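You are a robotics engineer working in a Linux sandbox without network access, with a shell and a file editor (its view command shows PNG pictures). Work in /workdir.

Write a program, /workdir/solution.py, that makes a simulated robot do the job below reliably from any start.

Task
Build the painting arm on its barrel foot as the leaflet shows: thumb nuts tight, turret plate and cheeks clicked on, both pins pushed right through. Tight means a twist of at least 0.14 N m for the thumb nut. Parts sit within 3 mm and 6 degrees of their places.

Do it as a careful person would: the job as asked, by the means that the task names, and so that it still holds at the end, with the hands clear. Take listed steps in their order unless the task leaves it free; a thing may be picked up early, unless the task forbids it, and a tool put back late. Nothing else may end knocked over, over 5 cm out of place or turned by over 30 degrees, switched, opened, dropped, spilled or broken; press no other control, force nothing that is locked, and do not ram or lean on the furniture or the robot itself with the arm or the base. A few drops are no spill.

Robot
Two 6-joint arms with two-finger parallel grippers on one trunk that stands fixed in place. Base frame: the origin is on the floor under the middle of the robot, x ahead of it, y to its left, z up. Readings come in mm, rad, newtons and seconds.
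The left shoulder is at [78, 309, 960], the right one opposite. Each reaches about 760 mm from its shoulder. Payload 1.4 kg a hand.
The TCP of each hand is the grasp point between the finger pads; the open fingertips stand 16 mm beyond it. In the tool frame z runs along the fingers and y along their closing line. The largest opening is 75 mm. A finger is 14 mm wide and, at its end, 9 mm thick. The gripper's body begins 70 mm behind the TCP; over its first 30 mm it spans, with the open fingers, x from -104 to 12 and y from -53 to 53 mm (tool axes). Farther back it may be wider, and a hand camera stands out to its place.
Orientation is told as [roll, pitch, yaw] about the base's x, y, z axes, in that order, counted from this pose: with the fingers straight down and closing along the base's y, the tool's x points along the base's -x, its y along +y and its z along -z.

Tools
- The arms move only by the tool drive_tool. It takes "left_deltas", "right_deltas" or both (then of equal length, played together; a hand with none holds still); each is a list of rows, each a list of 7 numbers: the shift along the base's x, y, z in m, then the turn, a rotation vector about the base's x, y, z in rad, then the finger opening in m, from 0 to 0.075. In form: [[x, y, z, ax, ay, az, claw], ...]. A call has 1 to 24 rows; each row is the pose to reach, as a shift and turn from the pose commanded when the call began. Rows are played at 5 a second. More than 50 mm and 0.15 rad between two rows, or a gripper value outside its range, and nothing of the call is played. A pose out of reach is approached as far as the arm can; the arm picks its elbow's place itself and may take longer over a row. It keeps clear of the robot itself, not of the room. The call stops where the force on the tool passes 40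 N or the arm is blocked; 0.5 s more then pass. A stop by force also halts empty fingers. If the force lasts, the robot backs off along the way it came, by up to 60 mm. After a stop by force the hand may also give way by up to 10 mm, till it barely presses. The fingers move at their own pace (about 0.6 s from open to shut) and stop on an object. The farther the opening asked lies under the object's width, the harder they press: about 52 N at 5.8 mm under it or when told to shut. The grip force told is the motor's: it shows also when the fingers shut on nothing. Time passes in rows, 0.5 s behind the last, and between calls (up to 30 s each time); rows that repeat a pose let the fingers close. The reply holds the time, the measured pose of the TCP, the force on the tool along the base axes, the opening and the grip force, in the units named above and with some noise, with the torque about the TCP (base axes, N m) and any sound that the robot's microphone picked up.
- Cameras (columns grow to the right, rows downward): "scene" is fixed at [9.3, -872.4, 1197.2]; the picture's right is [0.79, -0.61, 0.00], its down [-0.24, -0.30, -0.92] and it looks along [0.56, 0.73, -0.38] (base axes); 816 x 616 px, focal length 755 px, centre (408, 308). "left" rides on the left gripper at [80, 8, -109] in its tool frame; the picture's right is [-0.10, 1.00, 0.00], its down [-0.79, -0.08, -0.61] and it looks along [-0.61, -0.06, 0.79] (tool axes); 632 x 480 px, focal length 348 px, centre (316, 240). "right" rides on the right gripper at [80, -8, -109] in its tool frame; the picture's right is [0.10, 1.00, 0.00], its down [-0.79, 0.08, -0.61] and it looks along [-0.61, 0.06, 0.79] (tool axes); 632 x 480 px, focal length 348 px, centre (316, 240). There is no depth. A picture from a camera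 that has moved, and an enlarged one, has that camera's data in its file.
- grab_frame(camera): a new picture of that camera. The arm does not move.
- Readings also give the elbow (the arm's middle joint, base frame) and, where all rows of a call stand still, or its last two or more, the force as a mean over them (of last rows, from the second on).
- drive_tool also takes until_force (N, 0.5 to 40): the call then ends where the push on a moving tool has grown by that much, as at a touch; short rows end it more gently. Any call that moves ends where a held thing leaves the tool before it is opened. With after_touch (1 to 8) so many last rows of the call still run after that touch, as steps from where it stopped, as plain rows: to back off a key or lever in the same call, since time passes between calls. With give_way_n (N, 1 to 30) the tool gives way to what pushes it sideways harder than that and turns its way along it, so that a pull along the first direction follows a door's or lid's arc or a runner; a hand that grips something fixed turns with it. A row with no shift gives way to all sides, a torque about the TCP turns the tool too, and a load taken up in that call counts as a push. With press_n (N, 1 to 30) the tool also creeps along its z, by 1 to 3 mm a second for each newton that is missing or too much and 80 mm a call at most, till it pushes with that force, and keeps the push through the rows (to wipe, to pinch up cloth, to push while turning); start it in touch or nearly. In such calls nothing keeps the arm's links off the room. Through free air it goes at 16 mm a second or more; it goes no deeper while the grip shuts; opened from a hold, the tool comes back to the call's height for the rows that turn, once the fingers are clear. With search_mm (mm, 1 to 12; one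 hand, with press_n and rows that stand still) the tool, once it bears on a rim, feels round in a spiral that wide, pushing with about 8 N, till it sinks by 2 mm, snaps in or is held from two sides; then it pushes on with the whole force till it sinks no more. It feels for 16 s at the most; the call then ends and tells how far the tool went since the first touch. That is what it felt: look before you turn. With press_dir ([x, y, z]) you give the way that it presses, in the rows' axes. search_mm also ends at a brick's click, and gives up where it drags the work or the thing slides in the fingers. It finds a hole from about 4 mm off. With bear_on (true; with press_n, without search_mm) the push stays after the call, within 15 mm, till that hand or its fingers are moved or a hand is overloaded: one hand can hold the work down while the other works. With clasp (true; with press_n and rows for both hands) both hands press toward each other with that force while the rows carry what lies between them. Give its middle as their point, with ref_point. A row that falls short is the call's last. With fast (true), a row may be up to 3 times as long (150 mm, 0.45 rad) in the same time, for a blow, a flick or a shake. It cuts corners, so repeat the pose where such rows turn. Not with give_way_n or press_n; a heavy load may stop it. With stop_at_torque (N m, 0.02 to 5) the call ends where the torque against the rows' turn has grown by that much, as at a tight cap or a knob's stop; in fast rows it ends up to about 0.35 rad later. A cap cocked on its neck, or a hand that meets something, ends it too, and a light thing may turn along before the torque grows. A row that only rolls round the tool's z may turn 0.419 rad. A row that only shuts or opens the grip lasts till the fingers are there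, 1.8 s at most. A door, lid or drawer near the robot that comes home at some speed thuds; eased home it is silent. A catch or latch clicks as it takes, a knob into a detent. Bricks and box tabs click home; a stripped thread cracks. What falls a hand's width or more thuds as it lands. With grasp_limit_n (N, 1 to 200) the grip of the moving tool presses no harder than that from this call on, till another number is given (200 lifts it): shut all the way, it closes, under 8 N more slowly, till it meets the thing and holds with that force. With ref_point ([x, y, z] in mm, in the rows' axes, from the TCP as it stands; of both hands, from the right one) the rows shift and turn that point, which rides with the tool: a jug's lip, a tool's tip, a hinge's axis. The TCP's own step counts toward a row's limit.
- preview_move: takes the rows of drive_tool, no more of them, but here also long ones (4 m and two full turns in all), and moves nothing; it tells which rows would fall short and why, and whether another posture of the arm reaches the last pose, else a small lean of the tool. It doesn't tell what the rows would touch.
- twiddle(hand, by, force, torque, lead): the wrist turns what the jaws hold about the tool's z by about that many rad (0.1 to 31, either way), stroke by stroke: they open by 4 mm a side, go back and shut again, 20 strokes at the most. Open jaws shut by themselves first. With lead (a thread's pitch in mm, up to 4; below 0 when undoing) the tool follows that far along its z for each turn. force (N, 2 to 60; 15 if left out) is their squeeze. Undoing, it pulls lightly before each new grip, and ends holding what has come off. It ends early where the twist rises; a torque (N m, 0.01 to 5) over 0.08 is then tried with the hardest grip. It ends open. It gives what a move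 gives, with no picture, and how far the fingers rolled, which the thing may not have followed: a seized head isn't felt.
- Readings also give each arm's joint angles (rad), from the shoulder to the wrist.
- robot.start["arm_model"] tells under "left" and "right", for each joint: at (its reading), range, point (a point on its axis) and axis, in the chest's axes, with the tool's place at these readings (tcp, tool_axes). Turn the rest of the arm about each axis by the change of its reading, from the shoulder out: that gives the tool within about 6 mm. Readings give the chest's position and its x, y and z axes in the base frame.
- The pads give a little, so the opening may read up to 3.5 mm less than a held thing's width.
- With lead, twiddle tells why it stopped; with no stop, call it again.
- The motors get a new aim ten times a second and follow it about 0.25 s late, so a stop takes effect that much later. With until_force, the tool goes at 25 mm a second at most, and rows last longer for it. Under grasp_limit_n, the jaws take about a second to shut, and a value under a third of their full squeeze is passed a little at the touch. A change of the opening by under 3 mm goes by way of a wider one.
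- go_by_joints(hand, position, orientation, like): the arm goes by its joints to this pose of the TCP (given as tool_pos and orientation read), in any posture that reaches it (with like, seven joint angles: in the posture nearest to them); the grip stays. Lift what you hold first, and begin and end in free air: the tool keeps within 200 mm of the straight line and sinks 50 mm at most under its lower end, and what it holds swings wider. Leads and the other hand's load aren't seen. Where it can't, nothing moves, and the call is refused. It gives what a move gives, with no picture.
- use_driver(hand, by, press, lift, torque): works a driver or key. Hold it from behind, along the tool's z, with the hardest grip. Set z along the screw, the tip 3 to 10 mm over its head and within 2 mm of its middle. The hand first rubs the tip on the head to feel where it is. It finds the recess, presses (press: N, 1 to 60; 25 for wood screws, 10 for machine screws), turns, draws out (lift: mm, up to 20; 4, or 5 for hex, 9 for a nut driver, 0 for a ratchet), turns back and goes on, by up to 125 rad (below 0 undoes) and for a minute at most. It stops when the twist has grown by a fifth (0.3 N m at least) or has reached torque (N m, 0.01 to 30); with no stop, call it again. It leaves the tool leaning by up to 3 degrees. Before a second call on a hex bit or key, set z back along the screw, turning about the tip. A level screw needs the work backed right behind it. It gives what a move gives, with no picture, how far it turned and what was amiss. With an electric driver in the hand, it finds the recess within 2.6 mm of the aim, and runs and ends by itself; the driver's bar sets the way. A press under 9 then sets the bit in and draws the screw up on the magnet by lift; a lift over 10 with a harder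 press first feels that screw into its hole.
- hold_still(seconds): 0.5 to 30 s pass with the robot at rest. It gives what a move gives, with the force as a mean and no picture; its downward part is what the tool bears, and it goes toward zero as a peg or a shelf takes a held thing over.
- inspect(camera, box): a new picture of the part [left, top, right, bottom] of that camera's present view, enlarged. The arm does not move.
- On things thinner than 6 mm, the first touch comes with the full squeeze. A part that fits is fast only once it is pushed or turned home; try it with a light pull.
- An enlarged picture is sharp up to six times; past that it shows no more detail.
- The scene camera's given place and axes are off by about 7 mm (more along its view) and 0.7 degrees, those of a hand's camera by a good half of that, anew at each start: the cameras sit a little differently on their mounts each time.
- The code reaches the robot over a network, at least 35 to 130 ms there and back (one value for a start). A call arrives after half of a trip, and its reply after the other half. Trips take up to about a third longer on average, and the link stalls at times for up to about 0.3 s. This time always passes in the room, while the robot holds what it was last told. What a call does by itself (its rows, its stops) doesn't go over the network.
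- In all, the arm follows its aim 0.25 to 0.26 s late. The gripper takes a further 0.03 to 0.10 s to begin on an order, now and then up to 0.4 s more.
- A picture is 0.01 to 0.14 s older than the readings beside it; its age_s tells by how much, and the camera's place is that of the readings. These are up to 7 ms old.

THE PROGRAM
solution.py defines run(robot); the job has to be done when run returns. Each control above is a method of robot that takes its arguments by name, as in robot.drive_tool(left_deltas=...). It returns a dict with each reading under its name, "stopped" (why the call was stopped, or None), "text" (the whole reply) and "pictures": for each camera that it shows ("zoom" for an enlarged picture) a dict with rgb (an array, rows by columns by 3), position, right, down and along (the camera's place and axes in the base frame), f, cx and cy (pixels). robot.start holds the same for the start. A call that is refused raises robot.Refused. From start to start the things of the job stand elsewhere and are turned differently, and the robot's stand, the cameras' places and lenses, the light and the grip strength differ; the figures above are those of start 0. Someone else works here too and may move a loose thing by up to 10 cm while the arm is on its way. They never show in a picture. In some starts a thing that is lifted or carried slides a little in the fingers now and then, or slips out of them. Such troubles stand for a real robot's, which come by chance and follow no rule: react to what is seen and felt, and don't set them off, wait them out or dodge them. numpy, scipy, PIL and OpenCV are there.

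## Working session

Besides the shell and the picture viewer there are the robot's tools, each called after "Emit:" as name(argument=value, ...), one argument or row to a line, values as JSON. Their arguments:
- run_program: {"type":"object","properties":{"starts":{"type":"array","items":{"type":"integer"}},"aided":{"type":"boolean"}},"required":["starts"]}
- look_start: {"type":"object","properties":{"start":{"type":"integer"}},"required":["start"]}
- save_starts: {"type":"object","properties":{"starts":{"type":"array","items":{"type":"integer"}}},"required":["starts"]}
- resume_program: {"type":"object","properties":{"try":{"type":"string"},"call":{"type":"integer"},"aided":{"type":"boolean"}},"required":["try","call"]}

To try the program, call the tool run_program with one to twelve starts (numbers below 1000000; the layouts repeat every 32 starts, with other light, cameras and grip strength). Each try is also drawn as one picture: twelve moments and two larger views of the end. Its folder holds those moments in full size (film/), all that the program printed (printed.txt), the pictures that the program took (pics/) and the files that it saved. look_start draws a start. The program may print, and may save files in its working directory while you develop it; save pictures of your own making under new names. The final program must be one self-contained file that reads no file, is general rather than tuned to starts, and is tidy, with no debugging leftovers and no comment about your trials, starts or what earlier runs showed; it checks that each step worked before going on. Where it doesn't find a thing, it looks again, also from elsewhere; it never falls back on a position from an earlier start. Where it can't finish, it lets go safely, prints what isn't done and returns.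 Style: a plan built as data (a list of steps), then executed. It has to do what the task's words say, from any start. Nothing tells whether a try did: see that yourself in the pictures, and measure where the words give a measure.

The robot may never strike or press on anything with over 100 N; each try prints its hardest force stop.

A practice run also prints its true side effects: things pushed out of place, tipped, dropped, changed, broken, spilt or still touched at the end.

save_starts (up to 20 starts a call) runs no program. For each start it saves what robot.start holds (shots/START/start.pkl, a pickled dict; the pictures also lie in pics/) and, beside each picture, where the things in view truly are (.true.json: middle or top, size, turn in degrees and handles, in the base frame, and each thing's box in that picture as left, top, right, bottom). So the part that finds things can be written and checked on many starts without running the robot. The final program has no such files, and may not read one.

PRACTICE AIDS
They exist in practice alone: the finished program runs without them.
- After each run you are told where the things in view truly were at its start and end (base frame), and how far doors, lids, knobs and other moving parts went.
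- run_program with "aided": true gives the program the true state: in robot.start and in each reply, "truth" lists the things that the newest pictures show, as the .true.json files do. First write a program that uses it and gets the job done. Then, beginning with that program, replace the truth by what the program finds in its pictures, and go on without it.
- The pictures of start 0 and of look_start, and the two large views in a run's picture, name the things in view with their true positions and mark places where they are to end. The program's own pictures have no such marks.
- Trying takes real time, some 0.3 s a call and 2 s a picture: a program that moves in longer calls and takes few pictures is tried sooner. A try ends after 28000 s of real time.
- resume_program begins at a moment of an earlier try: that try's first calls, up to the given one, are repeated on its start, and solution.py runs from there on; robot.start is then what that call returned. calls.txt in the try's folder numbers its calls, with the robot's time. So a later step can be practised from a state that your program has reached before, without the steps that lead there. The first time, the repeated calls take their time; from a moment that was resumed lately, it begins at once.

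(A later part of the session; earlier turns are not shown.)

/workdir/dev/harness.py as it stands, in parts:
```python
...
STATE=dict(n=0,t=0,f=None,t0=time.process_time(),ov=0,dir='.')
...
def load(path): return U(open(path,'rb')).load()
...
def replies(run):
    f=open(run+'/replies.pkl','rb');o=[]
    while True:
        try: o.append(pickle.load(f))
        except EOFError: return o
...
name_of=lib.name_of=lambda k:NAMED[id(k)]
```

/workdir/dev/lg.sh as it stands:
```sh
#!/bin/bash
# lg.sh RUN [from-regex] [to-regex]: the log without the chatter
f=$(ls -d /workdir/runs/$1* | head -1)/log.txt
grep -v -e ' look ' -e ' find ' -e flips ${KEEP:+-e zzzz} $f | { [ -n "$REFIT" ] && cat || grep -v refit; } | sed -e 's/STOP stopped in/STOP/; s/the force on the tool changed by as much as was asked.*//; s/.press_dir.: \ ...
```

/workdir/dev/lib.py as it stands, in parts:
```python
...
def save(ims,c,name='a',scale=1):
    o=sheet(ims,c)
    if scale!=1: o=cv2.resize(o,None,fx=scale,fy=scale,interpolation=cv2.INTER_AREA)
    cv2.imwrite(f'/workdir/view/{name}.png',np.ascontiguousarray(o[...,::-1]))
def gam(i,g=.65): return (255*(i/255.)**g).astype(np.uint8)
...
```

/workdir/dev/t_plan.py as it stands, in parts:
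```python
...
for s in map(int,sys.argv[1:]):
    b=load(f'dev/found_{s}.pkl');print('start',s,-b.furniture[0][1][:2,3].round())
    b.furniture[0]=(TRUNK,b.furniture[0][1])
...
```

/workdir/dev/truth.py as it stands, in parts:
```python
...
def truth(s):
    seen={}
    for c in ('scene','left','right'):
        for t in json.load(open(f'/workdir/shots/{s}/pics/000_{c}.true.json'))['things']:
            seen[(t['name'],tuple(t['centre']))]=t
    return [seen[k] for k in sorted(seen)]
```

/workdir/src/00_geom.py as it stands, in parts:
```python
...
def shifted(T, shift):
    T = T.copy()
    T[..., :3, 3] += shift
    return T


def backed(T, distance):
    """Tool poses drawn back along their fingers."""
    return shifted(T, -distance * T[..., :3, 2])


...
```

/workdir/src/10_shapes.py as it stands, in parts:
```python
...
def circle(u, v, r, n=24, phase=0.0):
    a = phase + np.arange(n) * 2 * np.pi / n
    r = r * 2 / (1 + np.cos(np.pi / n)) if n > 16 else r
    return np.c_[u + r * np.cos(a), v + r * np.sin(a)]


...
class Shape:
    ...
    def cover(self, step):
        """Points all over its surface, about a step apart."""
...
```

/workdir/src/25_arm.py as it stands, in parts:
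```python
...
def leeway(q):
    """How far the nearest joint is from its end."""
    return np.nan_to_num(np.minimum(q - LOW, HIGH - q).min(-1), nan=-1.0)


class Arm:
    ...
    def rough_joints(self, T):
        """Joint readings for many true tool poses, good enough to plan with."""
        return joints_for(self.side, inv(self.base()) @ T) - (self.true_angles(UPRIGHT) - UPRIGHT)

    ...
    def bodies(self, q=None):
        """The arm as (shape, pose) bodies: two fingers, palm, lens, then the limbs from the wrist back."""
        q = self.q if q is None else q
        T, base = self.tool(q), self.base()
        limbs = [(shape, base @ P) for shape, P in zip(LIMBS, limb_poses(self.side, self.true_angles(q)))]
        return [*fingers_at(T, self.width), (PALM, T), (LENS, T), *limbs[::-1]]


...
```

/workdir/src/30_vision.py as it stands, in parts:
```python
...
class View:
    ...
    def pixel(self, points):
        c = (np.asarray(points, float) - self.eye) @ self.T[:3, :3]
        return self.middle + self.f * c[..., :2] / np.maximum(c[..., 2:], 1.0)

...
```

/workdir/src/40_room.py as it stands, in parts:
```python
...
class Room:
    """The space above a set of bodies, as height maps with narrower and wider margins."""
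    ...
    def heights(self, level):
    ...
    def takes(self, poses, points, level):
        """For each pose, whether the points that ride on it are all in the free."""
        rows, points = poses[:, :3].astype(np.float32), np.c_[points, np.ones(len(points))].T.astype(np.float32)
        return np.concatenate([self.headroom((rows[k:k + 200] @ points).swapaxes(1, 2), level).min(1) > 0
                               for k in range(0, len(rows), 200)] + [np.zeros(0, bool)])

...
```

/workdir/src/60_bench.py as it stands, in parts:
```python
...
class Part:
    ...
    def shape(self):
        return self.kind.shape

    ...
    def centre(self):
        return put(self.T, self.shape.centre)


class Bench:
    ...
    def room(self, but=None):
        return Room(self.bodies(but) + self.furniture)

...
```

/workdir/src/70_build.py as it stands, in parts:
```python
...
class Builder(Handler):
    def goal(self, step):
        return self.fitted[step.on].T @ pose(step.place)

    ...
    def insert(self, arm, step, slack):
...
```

Emit:
run_program(
  starts=[1,9,15],
)

```text
start 1: the program ran to its end; ended at 773 s after 516 calls; force stops 0; side effects: none; picture: runs/019_start1/film.png
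truly, at the start (base frame, mm): base servo middle [286.0, 227.0, 782.0], turned 26.0 degrees; battery middle [339.0, 6.0, 776.0], turned 22.0 degrees; spacer middle [612.0, 184.0, 746.0], turned 121.0 degrees; spacer middle [258.0, 64.0, 746.0], turned -40.0 degrees; bridge plate middle [425.0, 170.0, 762.0], turned -90.0 degrees; bearing ring middle [430.0, 250.0, 763.0], turned -90.0 degrees; upper link middle [540.0, -275.0, 809.0], turned -90.0 degrees; forearm middle [609.0, -69.0, 754.0], turned 154.0 degrees; shoulder pin middle [346.0, -85.0, 767.0], turned -90.0 degrees; elbow pin middle [340.0, -145.0, 767.0], turned -90.0 degrees; wrist block middle [618.0, 105.0, 751.0], turned -133.0 degrees; wrist servo middle [381.0, -183.0, 767.0], turned -42.0 degrees; pink wrist brush middle [380.0, -265.0, 799.0], turned -90.0 degrees; thumb nut middle [365.0, 250.0, 758.0], turned 142.0 degrees; thumb nut middle [426.0, 427.0, 746.0], turned 127.0 degrees; turret plate middle [530.0, 232.0, 765.0], turned -90.0 degrees
truly, at the end (base frame, mm): base servo middle [286.0, 227.0, 782.0], turned 26.0 degrees; battery middle [339.0, 6.0, 776.0], turned 22.0 degrees; spacer middle [503.0, 45.0, 804.0], turned 119.0 degrees; spacer middle [418.0, 45.0, 804.0], turned -38.0 degrees; bridge plate middle [461.0, 46.0, 812.0], turned -90.0 degrees; bearing ring middle [430.0, 250.0, 763.0], turned -90.0 degrees; upper link middle [540.0, -275.0, 809.0], turned -90.0 degrees; forearm middle [610.0, -69.0, 754.0], turned 154.0 degrees; shoulder pin middle [346.0, -85.0, 767.0], turned -90.0 degrees; elbow pin middle [340.0, -145.0, 767.0], turned -90.0 degrees; wrist block middle [618.0, 105.0, 751.0], turned -133.0 degrees; wrist servo middle [381.0, -183.0, 767.0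], turned -42.0 degrees; pink wrist brush middle [380.0, -265.0, 799.0], turned -90.0 degrees; thumb nut middle [502.0, 45.0, 821.0], turned 120.0 degrees; thumb nut middle [418.0, 45.0, 821.0], turned 103.0 degrees; turret plate middle [530.0, 232.0, 765.0], turned -90.0 degrees

start 9: the program ran to its end; ended at 264 s after 210 calls; force stops 0; side effects: none; picture: runs/019_start9/film.png
truly, at the start (base frame, mm): base servo middle [436.0, 380.0, 770.0], turned -74.0 degrees; battery middle [254.0, 344.0, 764.0], turned -140.0 degrees; spacer middle [575.0, 133.0, 746.0], turned 74.0 degrees; spacer middle [308.0, 330.0, 746.0], turned 112.0 degrees; bridge plate middle [375.0, 120.0, 762.0], turned -90.0 degrees; bearing ring middle [380.0, 200.0, 763.0], turned -90.0 degrees; upper link middle [490.0, -325.0, 809.0], turned -90.0 degrees; forearm middle [563.0, -54.0, 759.0], turned -99.0 degrees; shoulder pin middle [296.0, -135.0, 767.0], turned -90.0 degrees; elbow pin middle [290.0, -195.0, 767.0], turned -90.0 degrees; wrist block middle [265.0, -375.0, 760.0], turned -38.0 degrees; wrist servo middle [482.0, -416.0, 755.0], turned 39.0 degrees; pink wrist brush middle [330.0, -315.0, 799.0], turned -90.0 degrees; thumb nut middle [306.0, 250.0, 758.0], turned -164.0 degrees; thumb nut middle [324.0, 370.0, 746.0], turned -39.0 degrees; turret plate middle [480.0, 182.0, 765.0], turned -90.0 degrees
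truly, at the end (base frame, mm): base servo middle [410.0, 6.0, 800.0], turned -90.0 degrees; battery middle [254.0, 344.0, 764.0], turned -140.0 degrees; spacer middle [575.0, 133.0, 746.0], turned 74.0 degrees; spacer middle [308.0, 330.0, 746.0], turned 112.0 degrees; bridge plate middle [375.0, 120.0, 762.0], turned -90.0 degrees; bearing ring middle [380.0, 200.0, 763.0], turned -90.0 degrees; upper link middle [490.0, -325.0, 809.0], turned -90.0 degrees; forearm middle [563.0, -54.0, 759.0], turned -99.0 degrees; shoulder pin middle [296.0, -135.0, 767.0], turned -90.0 degrees; elbow pin middle [290.0, -195.0, 767.0], turned -90.0 degrees; wrist block middle [265.0, -375.0, 760.0], turned -38.0 degrees; wrist servo middle [482.0, -416.0, 755.0], turned 39.0 degrees; pink wrist brush middle [330.0, -315.0, 799.0], turned -90.0 degrees; thumb nut middle [306.0, 250.0, 758.0], turned -164.0 degrees; thumb nut middle [324.0, 370.0, 746.0], turned -39.0 degrees; turret plate middle [410.0, 2.0, 826.0], turned -89.0 degrees
 free way for the arm")
lib.Trouble: there is no free way for the arm

start 15: the program ran to its end; ended at 186 s after 133 calls; force stops 0; side effects: none; picture: runs/019_start15/film.png
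truly, at the start (base frame, mm): base servo middle [285.0, 159.0, 782.0], turned 2.0 degrees; battery middle [572.0, 360.0, 776.0], turned 105.0 degrees; spacer middle [509.0, 446.0, 746.0], turned -159.0 degrees; spacer middle [529.0, 401.0, 746.0], turned -59.0 degrees; bridge plate middle [425.0, 170.0, 762.0], turned -90.0 degrees; bearing ring middle [430.0, 250.0, 763.0], turned -90.0 degrees; upper link middle [540.0, -275.0, 809.0], turned -90.0 degrees; forearm middle [433.0, -207.0, 771.0], turned 162.0 degrees; shoulder pin middle [346.0, -85.0, 767.0], turned -90.0 degrees; elbow pin middle [340.0, -145.0, 767.0], turned -90.0 degrees; wrist block middle [601.0, 142.0, 756.0], turned 97.0 degrees; wrist servo middle [266.0, -76.0, 755.0], turned -141.0 degrees; pink wrist brush middle [380.0, -265.0, 799.0], turned -90.0 degrees; thumb nut middle [364.0, 299.0, 758.0], turned 170.0 degrees; thumb nut middle [391.0, 359.0, 758.0], turned 63.0 degrees; turret plate middle [530.0, 232.0, 765.0], turned -90.0 degrees
truly, at the end (base frame, mm): base servo middle [460.0, 55.0, 800.0], turned -90.0 degrees; battery middle [572.0, 360.0, 776.0], turned 105.0 degrees; spacer middle [509.0, 446.0, 746.0], turned -159.0 degrees; bridge plate middle [425.0, 170.0, 762.0], turned -90.0 degrees; bearing ring middle [430.0, 250.0, 763.0], turned -90.0 degrees; upper link middle [540.0, -275.0, 809.0], turned -90.0 degrees; forearm middle [433.0, -207.0, 771.0], turned 162.0 degrees; shoulder pin middle [346.0, -85.0, 767.0], turned -90.0 degrees; elbow pin middle [340.0, -145.0, 767.0], turned -90.0 degrees; wrist block middle [605.0, 143.0, 751.0], turned 91.0 degrees; wrist servo middle [266.0, -76.0, 755.0], turned -141.0 degrees; pink wrist brush middle [380.0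, -265.0, 799.0], turned -90.0 degrees; thumb nut middle [364.0, 299.0, 758.0], turned 169.0 degrees; thumb nut middle [391.0, 359.0, 758.0], turned 63.0 degrees; turret plate middle [553.0, 146.0, 780.0], turned -178.0 degrees; shoulder cheek middle [455.0, 325.0, 780.0], turned -90.0 degrees
 was stopped on its way")
lib.Trouble: the arm was stopped on its way
```

```bash
cd /workdir; dev/lg.sh 019_start1 'CHECKPOINT far thumb' 'CHECKPOINT near thumb' | grep -v CHECK; echo; dev/lg.sh 019_start9 'CHECKPOINT turret' | grep -v '^ '; echo;  dev/lg.sh 019_start15 'CHECKPOINT turret' | grep -v '^ '
```

```text
208 plan left 1.33 19.50 5.50 None [-99.4 206.2 22.5|20.5 158.8 -3.4]
218 at grasp [1.0 -0.3 -1.1|0.3 0.0 0.1] [0.1 -0.1 1.0]
219 closed 19.50 18.00 [0.1 0.8 -0.4|0.1 -0.1 0.0] [-0.6 0.4 0.4]
222 lifted 18.00 [-0.4 -0.0 0.5|-0.1 -0.5 0.1]
229 MISS [0.5 0.6 -24.9|0.0 -0.6 -0.0] [-0.7 0.7 0.1]
235 MISS [1.2 -0.4 -15.6|-0.1 -0.6 -0.2] [1.0 -0.3 0.1]
239 MISS [0.7 -0.1 -15.8|-1.1 -1.2 -0.5] [0.3 -0.1 -0.5]
240   >  {'until_force': 8} STOP row 4 (left hand): 
240 pushed [0.4 0.1 -5.5|-0.6 0.0 -0.1] [-2.3 2.2 -0.4]
243 MISS [0.3 -0.2 -6.1|-0.6 -0.9 0.0] [-2.3 2.2 -0.4]
245 sweep left [-4.0 -2.3 22.7|-41.5 155.1 7.3] 120.00
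254 stroke 0 19.10 [-1.0 -3.0 1.0] [8.0 4.0 0.0] [4.3 -1.1 4.6] [0.4 -1.9 -0.6|-1.0 0.1 -0.5]
258 stroke 1 19.00 [1.0 2.0 0.0] [-3.0 -6.0 1.0] [-2.5 0.5 -1.1] [-0.6 -0.5 0.0|-0.2 -0.1 -0.4]
262 stroke 2 19.40 [-4.0 2.0 1.0] [5.0 5.0 3.0] [2.5 -1.8 1.5] [-0.5 -1.0 1.7|-0.3 -0.2 -0.4]
267 NUT 5.13
269 stroke 3 18.40 [0.0 7.0 -2.0] [1.0 0.0 5.0] [4.2 -2.5 2.9] [-0.6 -0.4 -0.9|-0.1 0.3 -0.3]
273 stroke 4 19.30 [4.0 2.0 5.0] [0.0 -5.0 3.0] [-4.1 1.7 0.3] [-0.7 -0.5 -0.4|-0.4 -0.0 -0.3]
277 stroke 5 19.10 [3.0 2.0 -3.0] [4.0 4.0 5.0] [-3.1 1.3 0.1] [-0.2 -1.3 0.7|-0.2 0.1 -0.6]
282 NUT 4.19
284 stroke 6 18.80 [-2.0 -7.0 3.0] [3.0 -5.0 0.0] [-4.9 3.1 0.3] [-0.4 -1.8 1.5|-0.8 -0.2 -0.7]
288 stroke 7 19.20 [-1.0 0.0 3.0] [-2.0 -8.0 3.0] [-4.0 0.5 -0.1] [-0.6 -0.7 1.5|-0.1 0.1 -0.3]
292 stroke 8 18.60 [-1.0 5.0 -2.0] [3.0 6.0 2.0] [-3.9 1.8 0.5] [-0.6 -1.3 0.4|-0.5 0.1 -0.6]
297 NUT 3.23
299 stroke 9 18.80 [3.0 3.0 -1.0] [4.0 -3.0 2.0] [-3.7 3.7 -0.8] [-0.8 -1.0 -0.7|-0.4 0.1 -0.3]
303 stroke 10 19.30 [3.0 6.0 -5.0] [-2.0 -7.0 4.0] [-4.8 2.4 0.0] [-0.2 -0.8 1.7|-0.4 -0.1 -0.4]
307 stroke 11 19.00 [1.0 -1.0 2.0] [2.0 -6.0 5.0] [-4.6 1.9 -0.7] [-1.1 -0.8 -1.1|-0.2 0.2 -0.3]
314 NUT 2.12
316 stroke 12 19.20 [-5.0 -2.0 0.0] [5.0 7.0 3.0] [-0.6 0.1 -1.1] [-0.8 -0.9 0.1|-0.3 -0.0 -0.4]
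320 stroke 13 19.10 [5.0 9.0 -7.0] [5.0 -8.0 5.0] [-5.2 1.7 -0.2] [-0.2 -1.7 2.6|-0.4 0.1 -0.5]
324 stroke 14 18.80 [0.0 4.0 -4.0] [4.0 0.0 7.0] [-4.0 1.6 0.1] [-0.3 -1.4 2.4|-0.2 0.3 -0.3]
329 NUT 1.13
331 stroke 15 19.50 [-1.0 -3.0 -4.0] [1.0 7.0 2.0] [-1.2 0.1 0.4] [-0.1 -1.5 0.4|-0.4 -0.1 -0.3]
335 stroke 16 19.00 [-4.0 -4.0 -1.0] [-1.0 -2.0 6.0] [-4.6 1.8 0.1] [-0.1 -1.6 0.2|-0.5 0.1 -0.6]
339 stroke 17 18.60 [-11.0 -7.0 0.0] [0.0 1.0 2.0] [-4.8 1.6 -0.5] [-0.8 -0.9 -0.8|-0.2 0.2 -0.7]
344 NUT 0.15
348 tighten [-19.0 -6.0 0.0] [0.0 -2.0 9.0] [-0.5 0.1 0.2] [-0.6 -4.7 -0.7|-0.2 0.0 38.9]
352   >  {'stop_at_torque': 0.25} STOP row 10 (left hand): the torque grew by the amount asked; the commanded pose is now the measured one 
352 tighten [20.0 19.0 -3.0] [7.0 4.0 -2.0] [-0.7 0.1 0.3] [-0.8 -2.3 -0.7|-0.1 0.1 14.1]
357 PLACED far thumb nut [0.1 -0.1 0.0|-0.0 -1.2 -0.0]

127 CHECKPOINT turret plate cpu 65
127 plan left 0.44 57.00 0 None [70.0 199.0 25.0|127.3 127.3 -0.0]
136 at grasp [0.5 -1.6 -1.5|0.3 -0.2 -0.3] [-1.7 0.2 0.2]
137 closed 57.00 55.80 [-0.4 -1.7 -1.3|0.0 0.1 -0.2] [-0.5 0.2 0.1]
140 lifted 55.80 [-2.0 0.1 0.9|0.4 0.1 -0.2]
145 MISS [-1.2 -1.8 -23.2|-0.3 -0.2 0.7] [0.4 0.8 0.7]
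151 MISS [-0.5 -2.4 -13.4|-0.3 -0.4 0.3] [0.4 -0.4 0.4]
157 MISS [-0.4 -2.3 -13.2|-0.4 -0.8 0.2] [0.2 -0.2 0.5]
161 MISS [0.3 -2.1 -9.5|-0.4 -0.6 0.2] [3.5 -2.9 -0.4]
162 pushed [-0.5 -1.1 0.2|-0.1 -0.1 -0.1] [1.6 -1.5 4.1]
163 pressed [-0.2 -3.0 2.9|-0.5 0.6 -0.2] [0.6 -1.6 16.9]
168 MISS [0.5 -1.2 -0.3|-0.1 0.2 0.0] [0.3 -2.1 19.0]
175 PLACED turret plate [-0.6 -1.0 -0.3|-0.4 -1.3 -0.2]
175 CHECKPOINT far cheek cpu 73
175 plan left 0.52 36 0 None [68.8 280.0 34.9|0.0 170.0 0.0]
184 at grasp [1.0 -0.4 -0.8|0.2 -0.3 0.1] [-2.4 0.5 0.0]
185 closed 36 34.60 [0.6 0.5 -0.8|-0.1 -0.1 0.3] [-1.0 0.1 0.3]
188 lifted 34.60 [-0.9 0.0 0.5|-0.3 -0.1 -0.0]
196 MISS [2.7 1.3 -23.9|-0.1 0.9 0.5] [0.4 -0.3 0.5]
200 MISS [-0.6 0.4 -13.6|-0.4 -0.8 0.1] [-3.3 2.2 -0.6]
201   >  {'until_force': 8} STOP row 4 (left hand): 
201 pushed [-0.3 0.5 -0.5|0.1 -0.3 0.1] [-2.8 2.0 -0.3]
202 pressed [0.4 -0.2 3.1|0.3 -0.2 0.0] [0.4 -0.1 16.6]
205 MISS [-0.3 0.6 -0.3|-0.0 0.6 0.4] [0.4 -0.1 16.6]
210 PLACED far cheek [0.4 0.7 -0.7|-0.7 1.0 0.4]
210 CHECKPOINT near cheek cpu 78
210 plan left 0.69 6 0 None [-5.0 281.2 55.9|122.0 122.0 -10.7]
210 Traceback (most recent call last):
lib.Trouble: there is no free way for the arm

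210 END cpu 78.07

115 CHECKPOINT turret plate cpu 66
115 plan left 0.59 57.00 0 None [70.0 200.2 20.9|122.0 122.0 -10.7]
125 at grasp [-0.1 0.3 -1.7|0.5 0.1 0.4] [-0.1 0.0 0.4]
126 closed 57.00 56.10 [-0.1 0.9 -1.5|0.2 0.3 0.1] [0.6 0.2 0.4]
131 lifted 56.10 [0.1 0.1 0.8|0.2 0.1 -0.1]
133   >  {} STOP row 9 (left hand): the held thing left the tool; the commanded pose is now the measured one 
133 Traceback (most recent call last):
lib.Trouble: the arm was stopped on its way

133 END cpu 69.73
```

```bash
cd /workdir; python - <<'E'
import sys;sys.path.insert(0,'dev')
from harness import *
import collections
for run in ('019_start9','019_start1','019_start15'):
    keys=collections.defaultdict(list)
    for n,name,k,r in replies('runs/'+run):
        for a,v in r.items():
            if 'times;' not in a and 'joints allow' not in a: keys[a].append((n,v))
    for a,v in keys.items():
        if len(v)<25 and 'chest' not in a and a not in('arm_model',): print(run,a,str(v)[:300])
E
dev/lg.sh 019_start1 'CHECKPOINT near thumb' | grep -v -e CHECK -e stroke; awk 'NR>=254 && NR<=262' runs/019_start1/calls.txt
```

```text
019_start9 stopped in row 3 (left hand) [(98, "the force on the tool changed by as much as was asked; the commanded pose now lies on the row's line, as far along as the tool got"), (99, "the force on the tool changed by as much as was asked; the commanded pose now lies on the row's line, as far along as the tool got")]
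019_start9 the left tool went since the first touch [(103, [0.8, 0.3, -0.3])]
019_start9 stopped in row 8 (left hand) [(117, "the force on the tool changed by as much as was asked; the commanded pose now lies on the row's line, as far along as the tool got")]
019_start9 heard [(162, 'snap'), (201, 'snap')]
019_start9 stopped in row 4 (left hand) [(201, "the force on the tool changed by as much as was asked; the commanded pose now lies on the row's line, as far along as the tool got")]
019_start1 stopped in row 8 (left hand) [(104, "the force on the tool changed by as much as was asked; the commanded pose now lies on the row's line, as far along as the tool got")]
019_start1 stopped in row 7 (left hand) [(199, "the force on the tool changed by as much as was asked; the commanded pose now lies on the row's line, as far along as the tool got")]
019_start1 stopped in row 4 (left hand) [(240, "the force on the tool changed by as much as was asked; the commanded pose now lies on the row's line, as far along as the tool got")]
019_start1 stopped in row 10 (left hand) [(352, 'the torque grew by the amount asked; the commanded pose is now the measured one')]
019_start1 stopped in row 20 (left hand) [(511, 'the torque grew by the amount asked; the commanded pose is now the measured one')]
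019_start15 stopped in row 9 (left hand) [(133, 'the held thing left the tool; the commanded pose is now the measured one')]
357 plan left 0.44 19.50 5.50 None [-34.1 381.8 8.9|70.8 -165.0 -0.4]
367 at grasp [0.2 -0.3 -1.7|0.0 0.2 0.3] [-0.1 0.0 1.0]
368 closed 19.50 18.60 [-0.3 0.4 -1.7|0.0 0.3 0.3] [-0.7 -0.2 2.3]
373 lifted 18.60 [-0.9 0.1 1.7|0.5 1.8 -0.1]
381 MISS [1.3 0.2 -26.3|-0.5 0.8 0.0] [-0.1 0.3 0.8]
385 MISS [1.6 0.2 -16.9|-1.3 0.4 0.0] [-2.5 1.3 -0.1]
391 MISS [0.6 -1.1 -16.0|-0.4 -0.0 -0.1] [0.6 -0.7 0.1]
397 MISS [0.8 -1.3 -15.2|-0.5 0.0 0.1] [2.3 -1.6 -0.2]
398 pushed [-0.2 -0.3 -5.6|-0.2 0.1 0.0] [1.6 -0.5 3.8]
401 MISS [-0.1 0.2 -5.9|0.3 -0.1 0.1] [1.6 -0.5 3.8]
403 sweep left [-1.7 -1.0 20.8|-44.1 164.5 3.9] 120.00
424 NUT 4.68
441 NUT 4.05
456 NUT 3.01
473 NUT 1.99
488 NUT 0.99
503 NUT 0.05
507 tighten [12.0 -3.0 -6.0] [5.0 17.0 4.0] [-0.7 -0.2 -0.7] [1.2 -0.8 2.1|0.2 -0.3 39.4]
511   >  {'stop_at_torque': 0.25} STOP row 20 (left hand): the torque grew by the amount asked; the commanded pose is now the measured one 
511 tighten [22.0 21.0 -3.0] [25.0 4.0 -1.0] [0.0 -1.4 1.0] [-0.6 -0.8 0.4|0.2 -0.1 30.6]
516 PLACED near thumb nut [-0.1 -0.0 0.2|-0.6 -0.9 2.1]
516 END cpu 102.02
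254 273.1 s drive_tool
255 274.4 s drive_tool
256 278.7 s drive_tool
257 280.0 s drive_tool
258 285.1 s drive_tool
259 286.0 s drive_tool
260 290.2 s drive_tool
261 291.6 s drive_tool
262 296.0 s drive_tool
```

View /workdir/runs/019_start15/film.png

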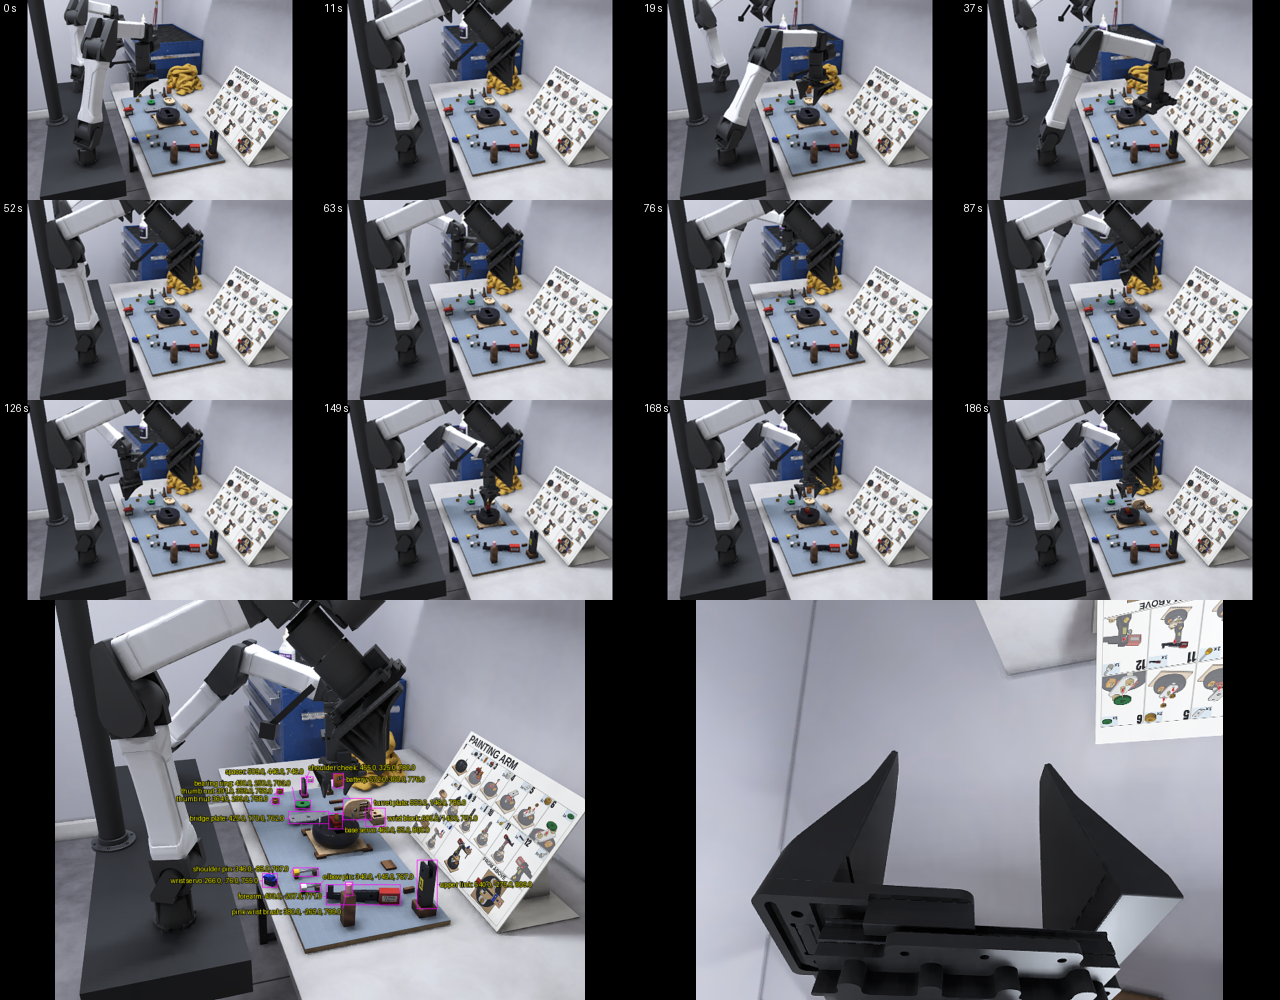

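```bash
cd /workdir
ls shots | head -30 | tr '\n' ' '; python - <<'E'
import json,glob,numpy as np
for s in range(16):
    th={}
    for f in glob.glob(f'/workdir/shots/{s}/**/*.true.json',recursive=True):
        d=json.load(open(f));d=d if isinstance(d,list) else d.get('things',d)
        for t in d: th[(t['name'],tuple(np.round(t.get('middle',t.get('top')))))]=t
    if not th: print(s,'none');continue
    br=[k[1] for k in th if k[0]=='bridge plate']
    if not br: print(s,'nobridge');continue
    o=np.array(br[0][:2])+(35,-125);row=[]
    for (n,p),t in th.items():
        if n in('base servo','battery','spacer','forearm','wrist block','wrist servo','thumb nut'):
            r=min(np.hypot(p[0]-60,p[1]-y) for y in(300,-300));m=np.array(p[:2])-o
            if r>560 or p[0]<250 or abs(m[1])>380 or m[0]>110: row.append('%s(%d,%d,z%d r%d)'%(n.replace('wrist ','w').replace('thumb ',''),*m,p[2]-752,r))
    print(s,o,' '.join(row))
E
```

```text
0 1 10 11 12 13 14 15 2 3 4 5 6 7 8 9 AttributeError: 'NoneType' object has no attribute 'rint'

The above exception was the direct cause of the following exception:

Traceback (most recent call last):
  File "<stdin>", line 6, in <module>
TypeError: loop of ufunc does not support argument 0 of type NoneType which has no callable rint method
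```

```bash
cd /workdir; cat dev/truth.py; python - <<'E'
import json,glob,numpy as np
for s in range(16):
    th={}
    for f in glob.glob(f'/workdir/shots/{s}/**/*.true.json',recursive=True):
        d=json.load(open(f));d=d if isinstance(d,list) else d.get('things',d)
        for t in d:
            p=next((v for k,v in t.items() if k.startswith(('middle','top')) and v),None)
            if p: th[(t['name'],tuple(np.round(p)))]=t
    br=[k[1] for k in th if k[0]=='bridge plate']
    if not br: print(s,'nobridge',list(th)[:3]);continue
    o=np.array(br[0][:2])+(35,-125);row=[]
    for (n,p),t in th.items():
        if n in('base servo','battery','spacer','forearm','wrist block','wrist servo','thumb nut'):
            r=min(np.hypot(p[0]-60,p[1]-y) for y in(300,-300));m=np.array(p[:2])-o
            if r>560 or p[0]<250 or abs(m[1])>380 or m[0]>110: row.append('%s(%d,%d,z%d r%d)'%(n.replace('wrist ','w').replace('thumb ',''),*m,p[2]-752,r))
    print(s,o,' '.join(row))
E
```

```text
import json,numpy as np
def truth(s):
    seen={}
    for c in ('scene','left','right'):
        for t in json.load(open(f'/workdir/shots/{s}/pics/000_{c}.true.json'))['things']:
            seen[(t['name'],tuple(t['centre']))]=t
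    return [seen[k] for k in sorted(seen)]
0 nobridge []
1 nobridge []
2 nobridge []
3 nobridge []
4 nobridge []
5 nobridge []
6 nobridge []
7 nobridge []
8 nobridge []
9 nobridge []
10 nobridge []
11 nobridge []
12 nobridge []
13 nobridge []
14 nobridge []
15 nobridge []
```

```bash
cd /workdir/dev; python - <<'E'
from truth import *
for s in range(16):
    th=truth(s);o=np.array([t['centre'] for t in th if t['name']=='bridge plate'][0][:2])+(35,-125);row=[]
    for t in th:
        n,p=t['name'],t['centre']
        if n in('base servo','battery','spacer','forearm','wrist block','wrist servo','thumb nut'):
            r=min(np.hypot(p[0]-60,p[1]-y) for y in(300,-300));m=np.array(p[:2])-o
            if r>570 or p[0]<250 or abs(m[1])>400 or m[0]>110 or n=='forearm': row.append('%s(%d,%d,z%d r%d)'%(n.replace('wrist ','w').replace('thumb ','').replace('base ',''),*m,p[2]-752,r))
    print(s,o.astype(int),' '.join(row))
E
```

```text
0 [ 560 -105] forearm(-63,-406,z-4 r485) wblock(175,46,z-1 r716)
1 [460  45] forearm(149,-114,z2 r595) spacer(152,139,z-6 r564) wblock(158,60,z-1 r591)
2 [460 -55] forearm(161,2,z12 r612) wblock(139,-121,z7 r553)
3 [560  45] battery(153,9,z-4 r697) forearm(137,-242,z8 r645) wblock(151,-362,z5 r651)
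4 [510 -55] forearm(184,-326,z8 r639) wblock(178,-35,z-1 r662)
5 [ 460 -105] forearm(117,-241,z11 r519) spacer(117,284,z6 r530) wblock(143,55,z4 r597) wservo(111,-104,z15 r519)
6 [560  -5] forearm(140,-148,z1 r656) spacer(132,323,z-6 r632)
7 [510 -55] forearm(166,-184,z7 r619) wblock(101,-92,z11 r571)
8 [510  45] forearm(-160,-280,z19 r297) wblock(125,67,z10 r604)
9 [410  -5] forearm(153,-49,z7 r559) spacer(165,138,z-6 r541) wservo(72,-411,z3 r437)
10 [460 -55] battery(151,180,z12 r578) forearm(-157,2,z19 r346) wblock(152,-369,z-1 r565)
11 [ 410 -105] servo(-202,-185,z18 r148) forearm(75,-228,z19 r426) spacer(170,263,z-6 r539) wblock(169,-114,z-1 r525)
12 [560 -55] servo(140,163,z18 r668) forearm(-150,-23,z19 r414)
13 [460  -5] forearm(167,-235,z12 r570) wblock(130,-27,z8 r593)
14 [460 -55] forearm(-16,-412,z7 r418) spacer(132,282,z-6 r536)
15 [460  45] battery(112,315,z24 r515) forearm(-27,-252,z19 r384) spacer(49,401,z-6 r472) wblock(141,97,z4 r563)
```

```bash
cd /workdir; cat > dev/t_top.py <<'E'
from harness import *
ims=[]
for s in map(int,sys.argv[1:]):
    b=load(f'dev/found_{s}.pkl');h=Room(b.bodies()+b.furniture).heights(0)
    x0,x1,y0,y1=-240,240,-470,470;h=h[int(x0+700):int(x1+700),int(y0+760):int(y1+760)]
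    im=cv2.applyColorMap(((h+12)*3.5).clip(0,255).astype(np.uint8),cv2.COLORMAP_TURBO)[::-1,::-1,::-1].copy()
    cv2.putText(im,'%d %s'%(s,-b.furniture[0][1][:2,3].round()),(5,470),0,1,(255,255,255),2);ims.append(im)
    for p in b.parts:
        if p.kind in(FOREARM,BLOCK) or p.kind in(BATTERY,SERVO,WRIST_SERVO,NUT,SPACER) and p.T[2,2]<.98: print(s,name_of(p.kind),p.centre.round(),'up in part frame',p.T[2,:3],'y axis',p.T[:3,1])
save(ims,3,'a',0.6)
E
python dev/t_top.py 0 1 2 3 5 6 9 11 12 13 15
```

```text
0 FOREARM [ -63. -405.   -4.] up in part frame [-1.    0.06  0.01] y axis [0.95 0.3  0.06]
0 BLOCK [175.  46.  -1.] up in part frame [-0. -0.  1.] y axis [ 0.95 -0.3  -0.  ]
1 FOREARM [ 150. -114.    2.] up in part frame [-1.   -0.05 -0.01] y axis [ 0.9  -0.44 -0.05]
1 BLOCK [158.  60.  -1.] up in part frame [ 0. -0.  1.] y axis [ 0.68  0.73 -0.  ]
2 FOREARM [162.   2.  11.] up in part frame [0.11 0.16 0.98] y axis [-0.78 -0.6   0.16]
2 BLOCK [ 139. -121.    7.] up in part frame [0.15 0.19 0.97] y axis [-0.76 -0.62  0.19]
3 FOREARM [ 137. -242.    8.] up in part frame [-0.99 -0.13 -0.  ] y axis [ 0.99 -0.08 -0.13]
3 BATTERY [153.   9.  -4.] up in part frame [0.01 1.   0.01] y axis [-0.   -0.01  1.  ]
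3 NUT [-71. 333.  -2.] up in part frame [ 0.99  0.13 -0.  ] y axis [0.99 0.   0.13]
3 BLOCK [ 151. -362.    5.] up in part frame [-0.44 -0.01  0.9 ] y axis [-0.8   0.61 -0.01]
5 FOREARM [ 117. -241.   11.] up in part frame [ 0.98 -0.18 -0.  ] y axis [ 0.89  0.41 -0.18]
5 BLOCK [143.  56.   4.] up in part frame [ 0.4  -0.    0.92] y axis [-0.24 -0.97 -0.  ]
6 FOREARM [ 140. -148.    1.] up in part frame [-1.   -0.05  0.01] y axis [ 0.26 -0.97 -0.05]
6 BLOCK [-206.  -10.    4.] up in part frame [-1.    0.01 -0.  ] y axis [0.2  0.98 0.01]
9 FOREARM [153. -49.   7.] up in part frame [0.02 0.   1.  ] y axis [0.16 0.99 0.  ]
9 BLOCK [-145. -370.    8.] up in part frame [0.25 0.21 0.95] y axis [-0.77  0.61  0.21]
11 FOREARM [  75. -228.   19.] up in part frame [0. 0. 1.] y axis [0.74 0.67 0.  ]
11 BLOCK [ 169. -114.   -1.] up in part frame [-0.   -0.01  1.  ] y axis [-0.87 -0.49 -0.01]
12 FOREARM [-150.  -23.   19.] up in part frame [0.01 0.   1.  ] y axis [-0.56  0.83  0.  ]
12 BLOCK [ -56. -242.   11.] up in part frame [-0. -0.  1.] y axis [-0.89 -0.46 -0.  ]
12 WRIST_SERVO [-208. -203.   -6.] up in part frame [-0.    1.    0.01] y axis [ 0.01 -0.    1.  ]
13 FOREARM [ 167. -235.   11.] up in part frame [0.06 0.16 0.99] y axis [-0.89 -0.43  0.16]
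13 BLOCK [130. -27.   8.] up in part frame [-0.03 -0.34  0.94] y axis [ 0.94  0.09 -0.34]
15 FOREARM [ -27. -252.   19.] up in part frame [-0.  0.  1.] y axis [ 0.95 -0.31  0.  ]
15 BLOCK [141.  97.   4.] up in part frame [ 0.4  -0.    0.92] y axis [ 0.13 -0.99 -0.  ]
```

View /workdir/view/a.png

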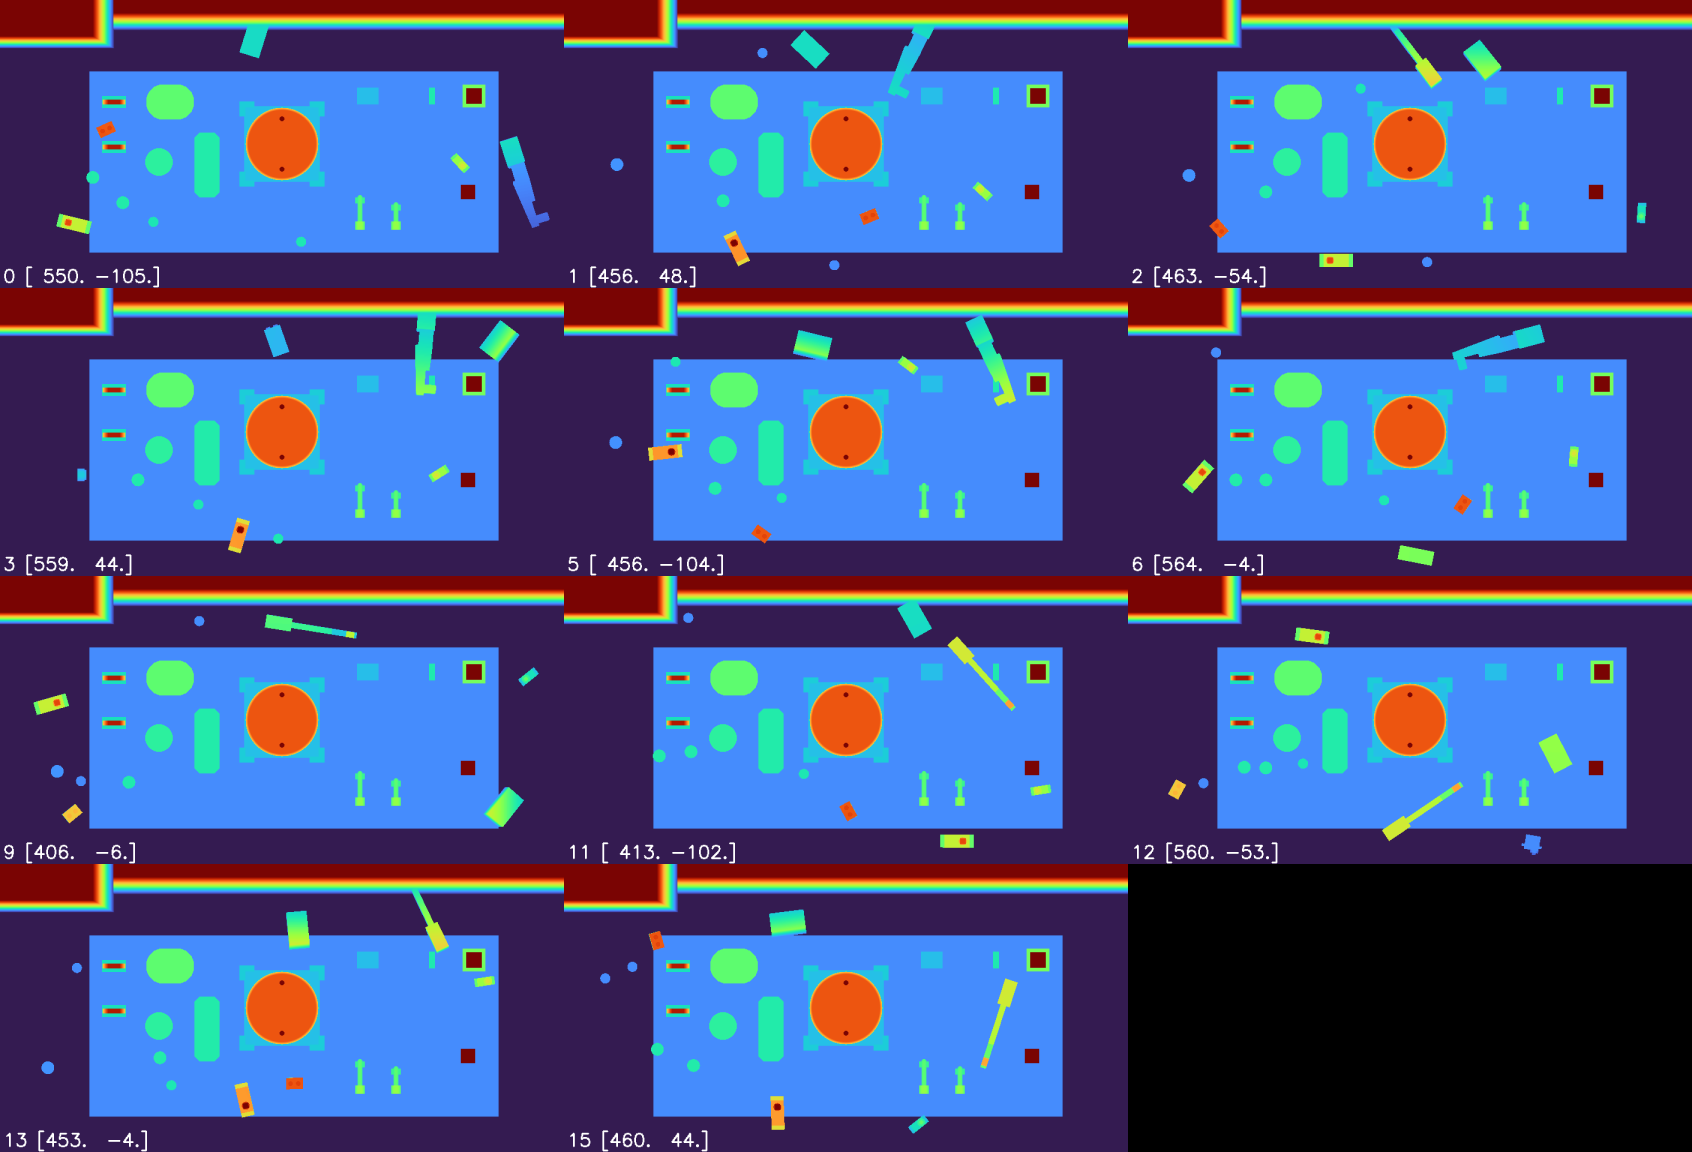

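```bash
cd /workdir; cat > dev/t_why.py <<'E'
from harness import *
STATE['dir']='view'
def stage(s,name):
    b=load(f'dev/found_{s}.pkl');b.furniture[0]=(TRUNK,b.furniture[0][1])
    for st in PLAN:
        loose=[p for p in b.parts if p.kind is st.kind and p not in b.fitted.values()];part=min(loose,key=lambda p:norm(p.T[:3,3]-(st.home or 0)))
        if st.name.endswith(name): return b,st,part
        part.T=b.goal(st);b.fitted[st.name]=part
if __name__=='__main__':
  for a in sys.argv[1:]:
    s,name=a.split(':');b,st,part=stage(s,name);room=b.room(part);G=grasps_of(st.kind);tools=(part.T@G.tools).reshape(-1,4,4);W=np.tile(G.widths,len(G.tools))
    for arm in b.arms:
        q=arm.rough_joints(np.array([tools,shifted(tools,32*EZ),backed(tools,35)]));spare=np.minimum(leeway(q),q[...,2]-0.35).min(0)
        ok=(spare>.08)&(tools[:,2,2]<.1);o='%s %s n=%d reach0 %d reach %d'%(a,arm.hand,len(tools),((leeway(q[0])>0)&(tools[:,2,2]<.1)).sum(),ok.sum());at=tools[ok];w=(W[ok]+8)[:,None]/2
        tot=np.ones(len(at),bool)
        for nm,shape,lv,sides in(('tip',FINGER_TIP,0,(1,-1)),('root',FINGER_ROOT,1,(1,-1)),('palm',PALM,2,(0,)),('lens',LENS,2,(0,))):
            f=np.all([room.takes(shifted(at,sd*w*at[:,:3,1]),shape.cover(5)*(1,sd or 1,1),lv) for sd in sides],0);tot&=f;o+=' %s %d/%d'%(nm,f.sum(),tot.sum())
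        if ok.any() or 'r' in arm.hand: print(o)
E
python dev/t_why.py 15:block 5:block 13:block 3:block 0:block 1:forearm 3:forearm 6:forearm 2:forearm 13:forearm 3:battery 6:'far spacer' 12:'base servo'
```

```text
15:block right n=3024 reach0 201 reach 189 tip 49/49 root 32/32 palm 0/0 lens 10/0
15:block left n=3024 reach0 368 reach 313 tip 108/108 root 100/100 palm 37/37 lens 42/0
5:block right n=3024 reach0 355 reach 328 tip 106/106 root 66/60 palm 22/22 lens 3/0
5:block left n=3024 reach0 281 reach 278 tip 80/80 root 38/38 palm 4/4 lens 59/0
13:block right n=3024 reach0 318 reach 295 tip 76/76 root 43/37 palm 18/17 lens 17/0
13:block left n=3024 reach0 344 reach 333 tip 102/102 root 56/39 palm 38/19 lens 0/0
3:block right n=3024 reach0 255 reach 241 tip 28/28 root 28/19 palm 38/17 lens 58/0
0:block right n=3024 reach0 166 reach 161 tip 22/22 root 12/9 palm 0/0 lens 0/0
0:block left n=3024 reach0 52 reach 41 tip 17/17 root 5/5 palm 0/0 lens 0/0
1:forearm right n=1522 reach0 167 reach 93 tip 0/0 root 1/0 palm 13/0 lens 0/0
1:forearm left n=1522 reach0 102 reach 94 tip 0/0 root 1/0 palm 3/0 lens 0/0
3:forearm right n=1522 reach0 116 reach 104 tip 3/3 root 3/3 palm 3/3 lens 6/0
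6:forearm right n=1522 reach0 239 reach 238 tip 0/0 root 0/0 palm 0/0 lens 0/0
2:forearm right n=1522 reach0 474 reach 299 tip 69/69 root 48/47 palm 37/36 lens 58/31
2:forearm left n=1522 reach0 329 reach 326 tip 0/0 root 0/0 palm 0/0 lens 2/0
13:forearm right n=1522 reach0 376 reach 236 tip 68/68 root 61/57 palm 64/57 lens 130/39
13:forearm left n=1522 reach0 73 reach 63 tip 0/0 root 0/0 palm 0/0 lens 29/0
3:battery right n=2592 reach0 34 reach 30 tip 6/6 root 0/0 palm 0/0 lens 0/0
3:battery left n=2592 reach0 302 reach 290 tip 8/8 root 0/0 palm 0/0 lens 0/0
6:far spacer right n=20736 reach0 3280 reach 2856 tip 306/306 root 2098/258 palm 1932/246 lens 2084/246
6:far spacer left n=20736 reach0 3986 reach 3488 tip 454/454 root 2620/396 palm 2646/388 lens 2702/388
12:base servo right n=1134 reach0 0 reach 0 tip 0/0 root 0/0 palm 0/0 lens 0/0
```

```bash
cd /workdir; cat > dev/t_leaf.py <<'E'
from harness import *
ims=[]
for s in (0,1,3,9,12,13):
    b=load(f'dev/found_{s}.pkl');v=b.scene;im=gam(v.rgb).copy()
    for x,c in((190,(255,0,0)),(220,(0,200,0)),(250,(0,0,255)),(-214.75,(255,0,255))):
        u=v.pixel([(x,y,TABLE) for y in range(-500,501,100)]).astype(int)
        for p in u: cv2.circle(im,tuple(map(int,p)),2,c,-1)
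        cv2.polylines(im,[u.astype(np.int32)],False,c,1)
    ims.append(im[60:,150:])
save(ims,3,'a',0.9)
E
python dev/t_leaf.py
```

```text
(no output)
```

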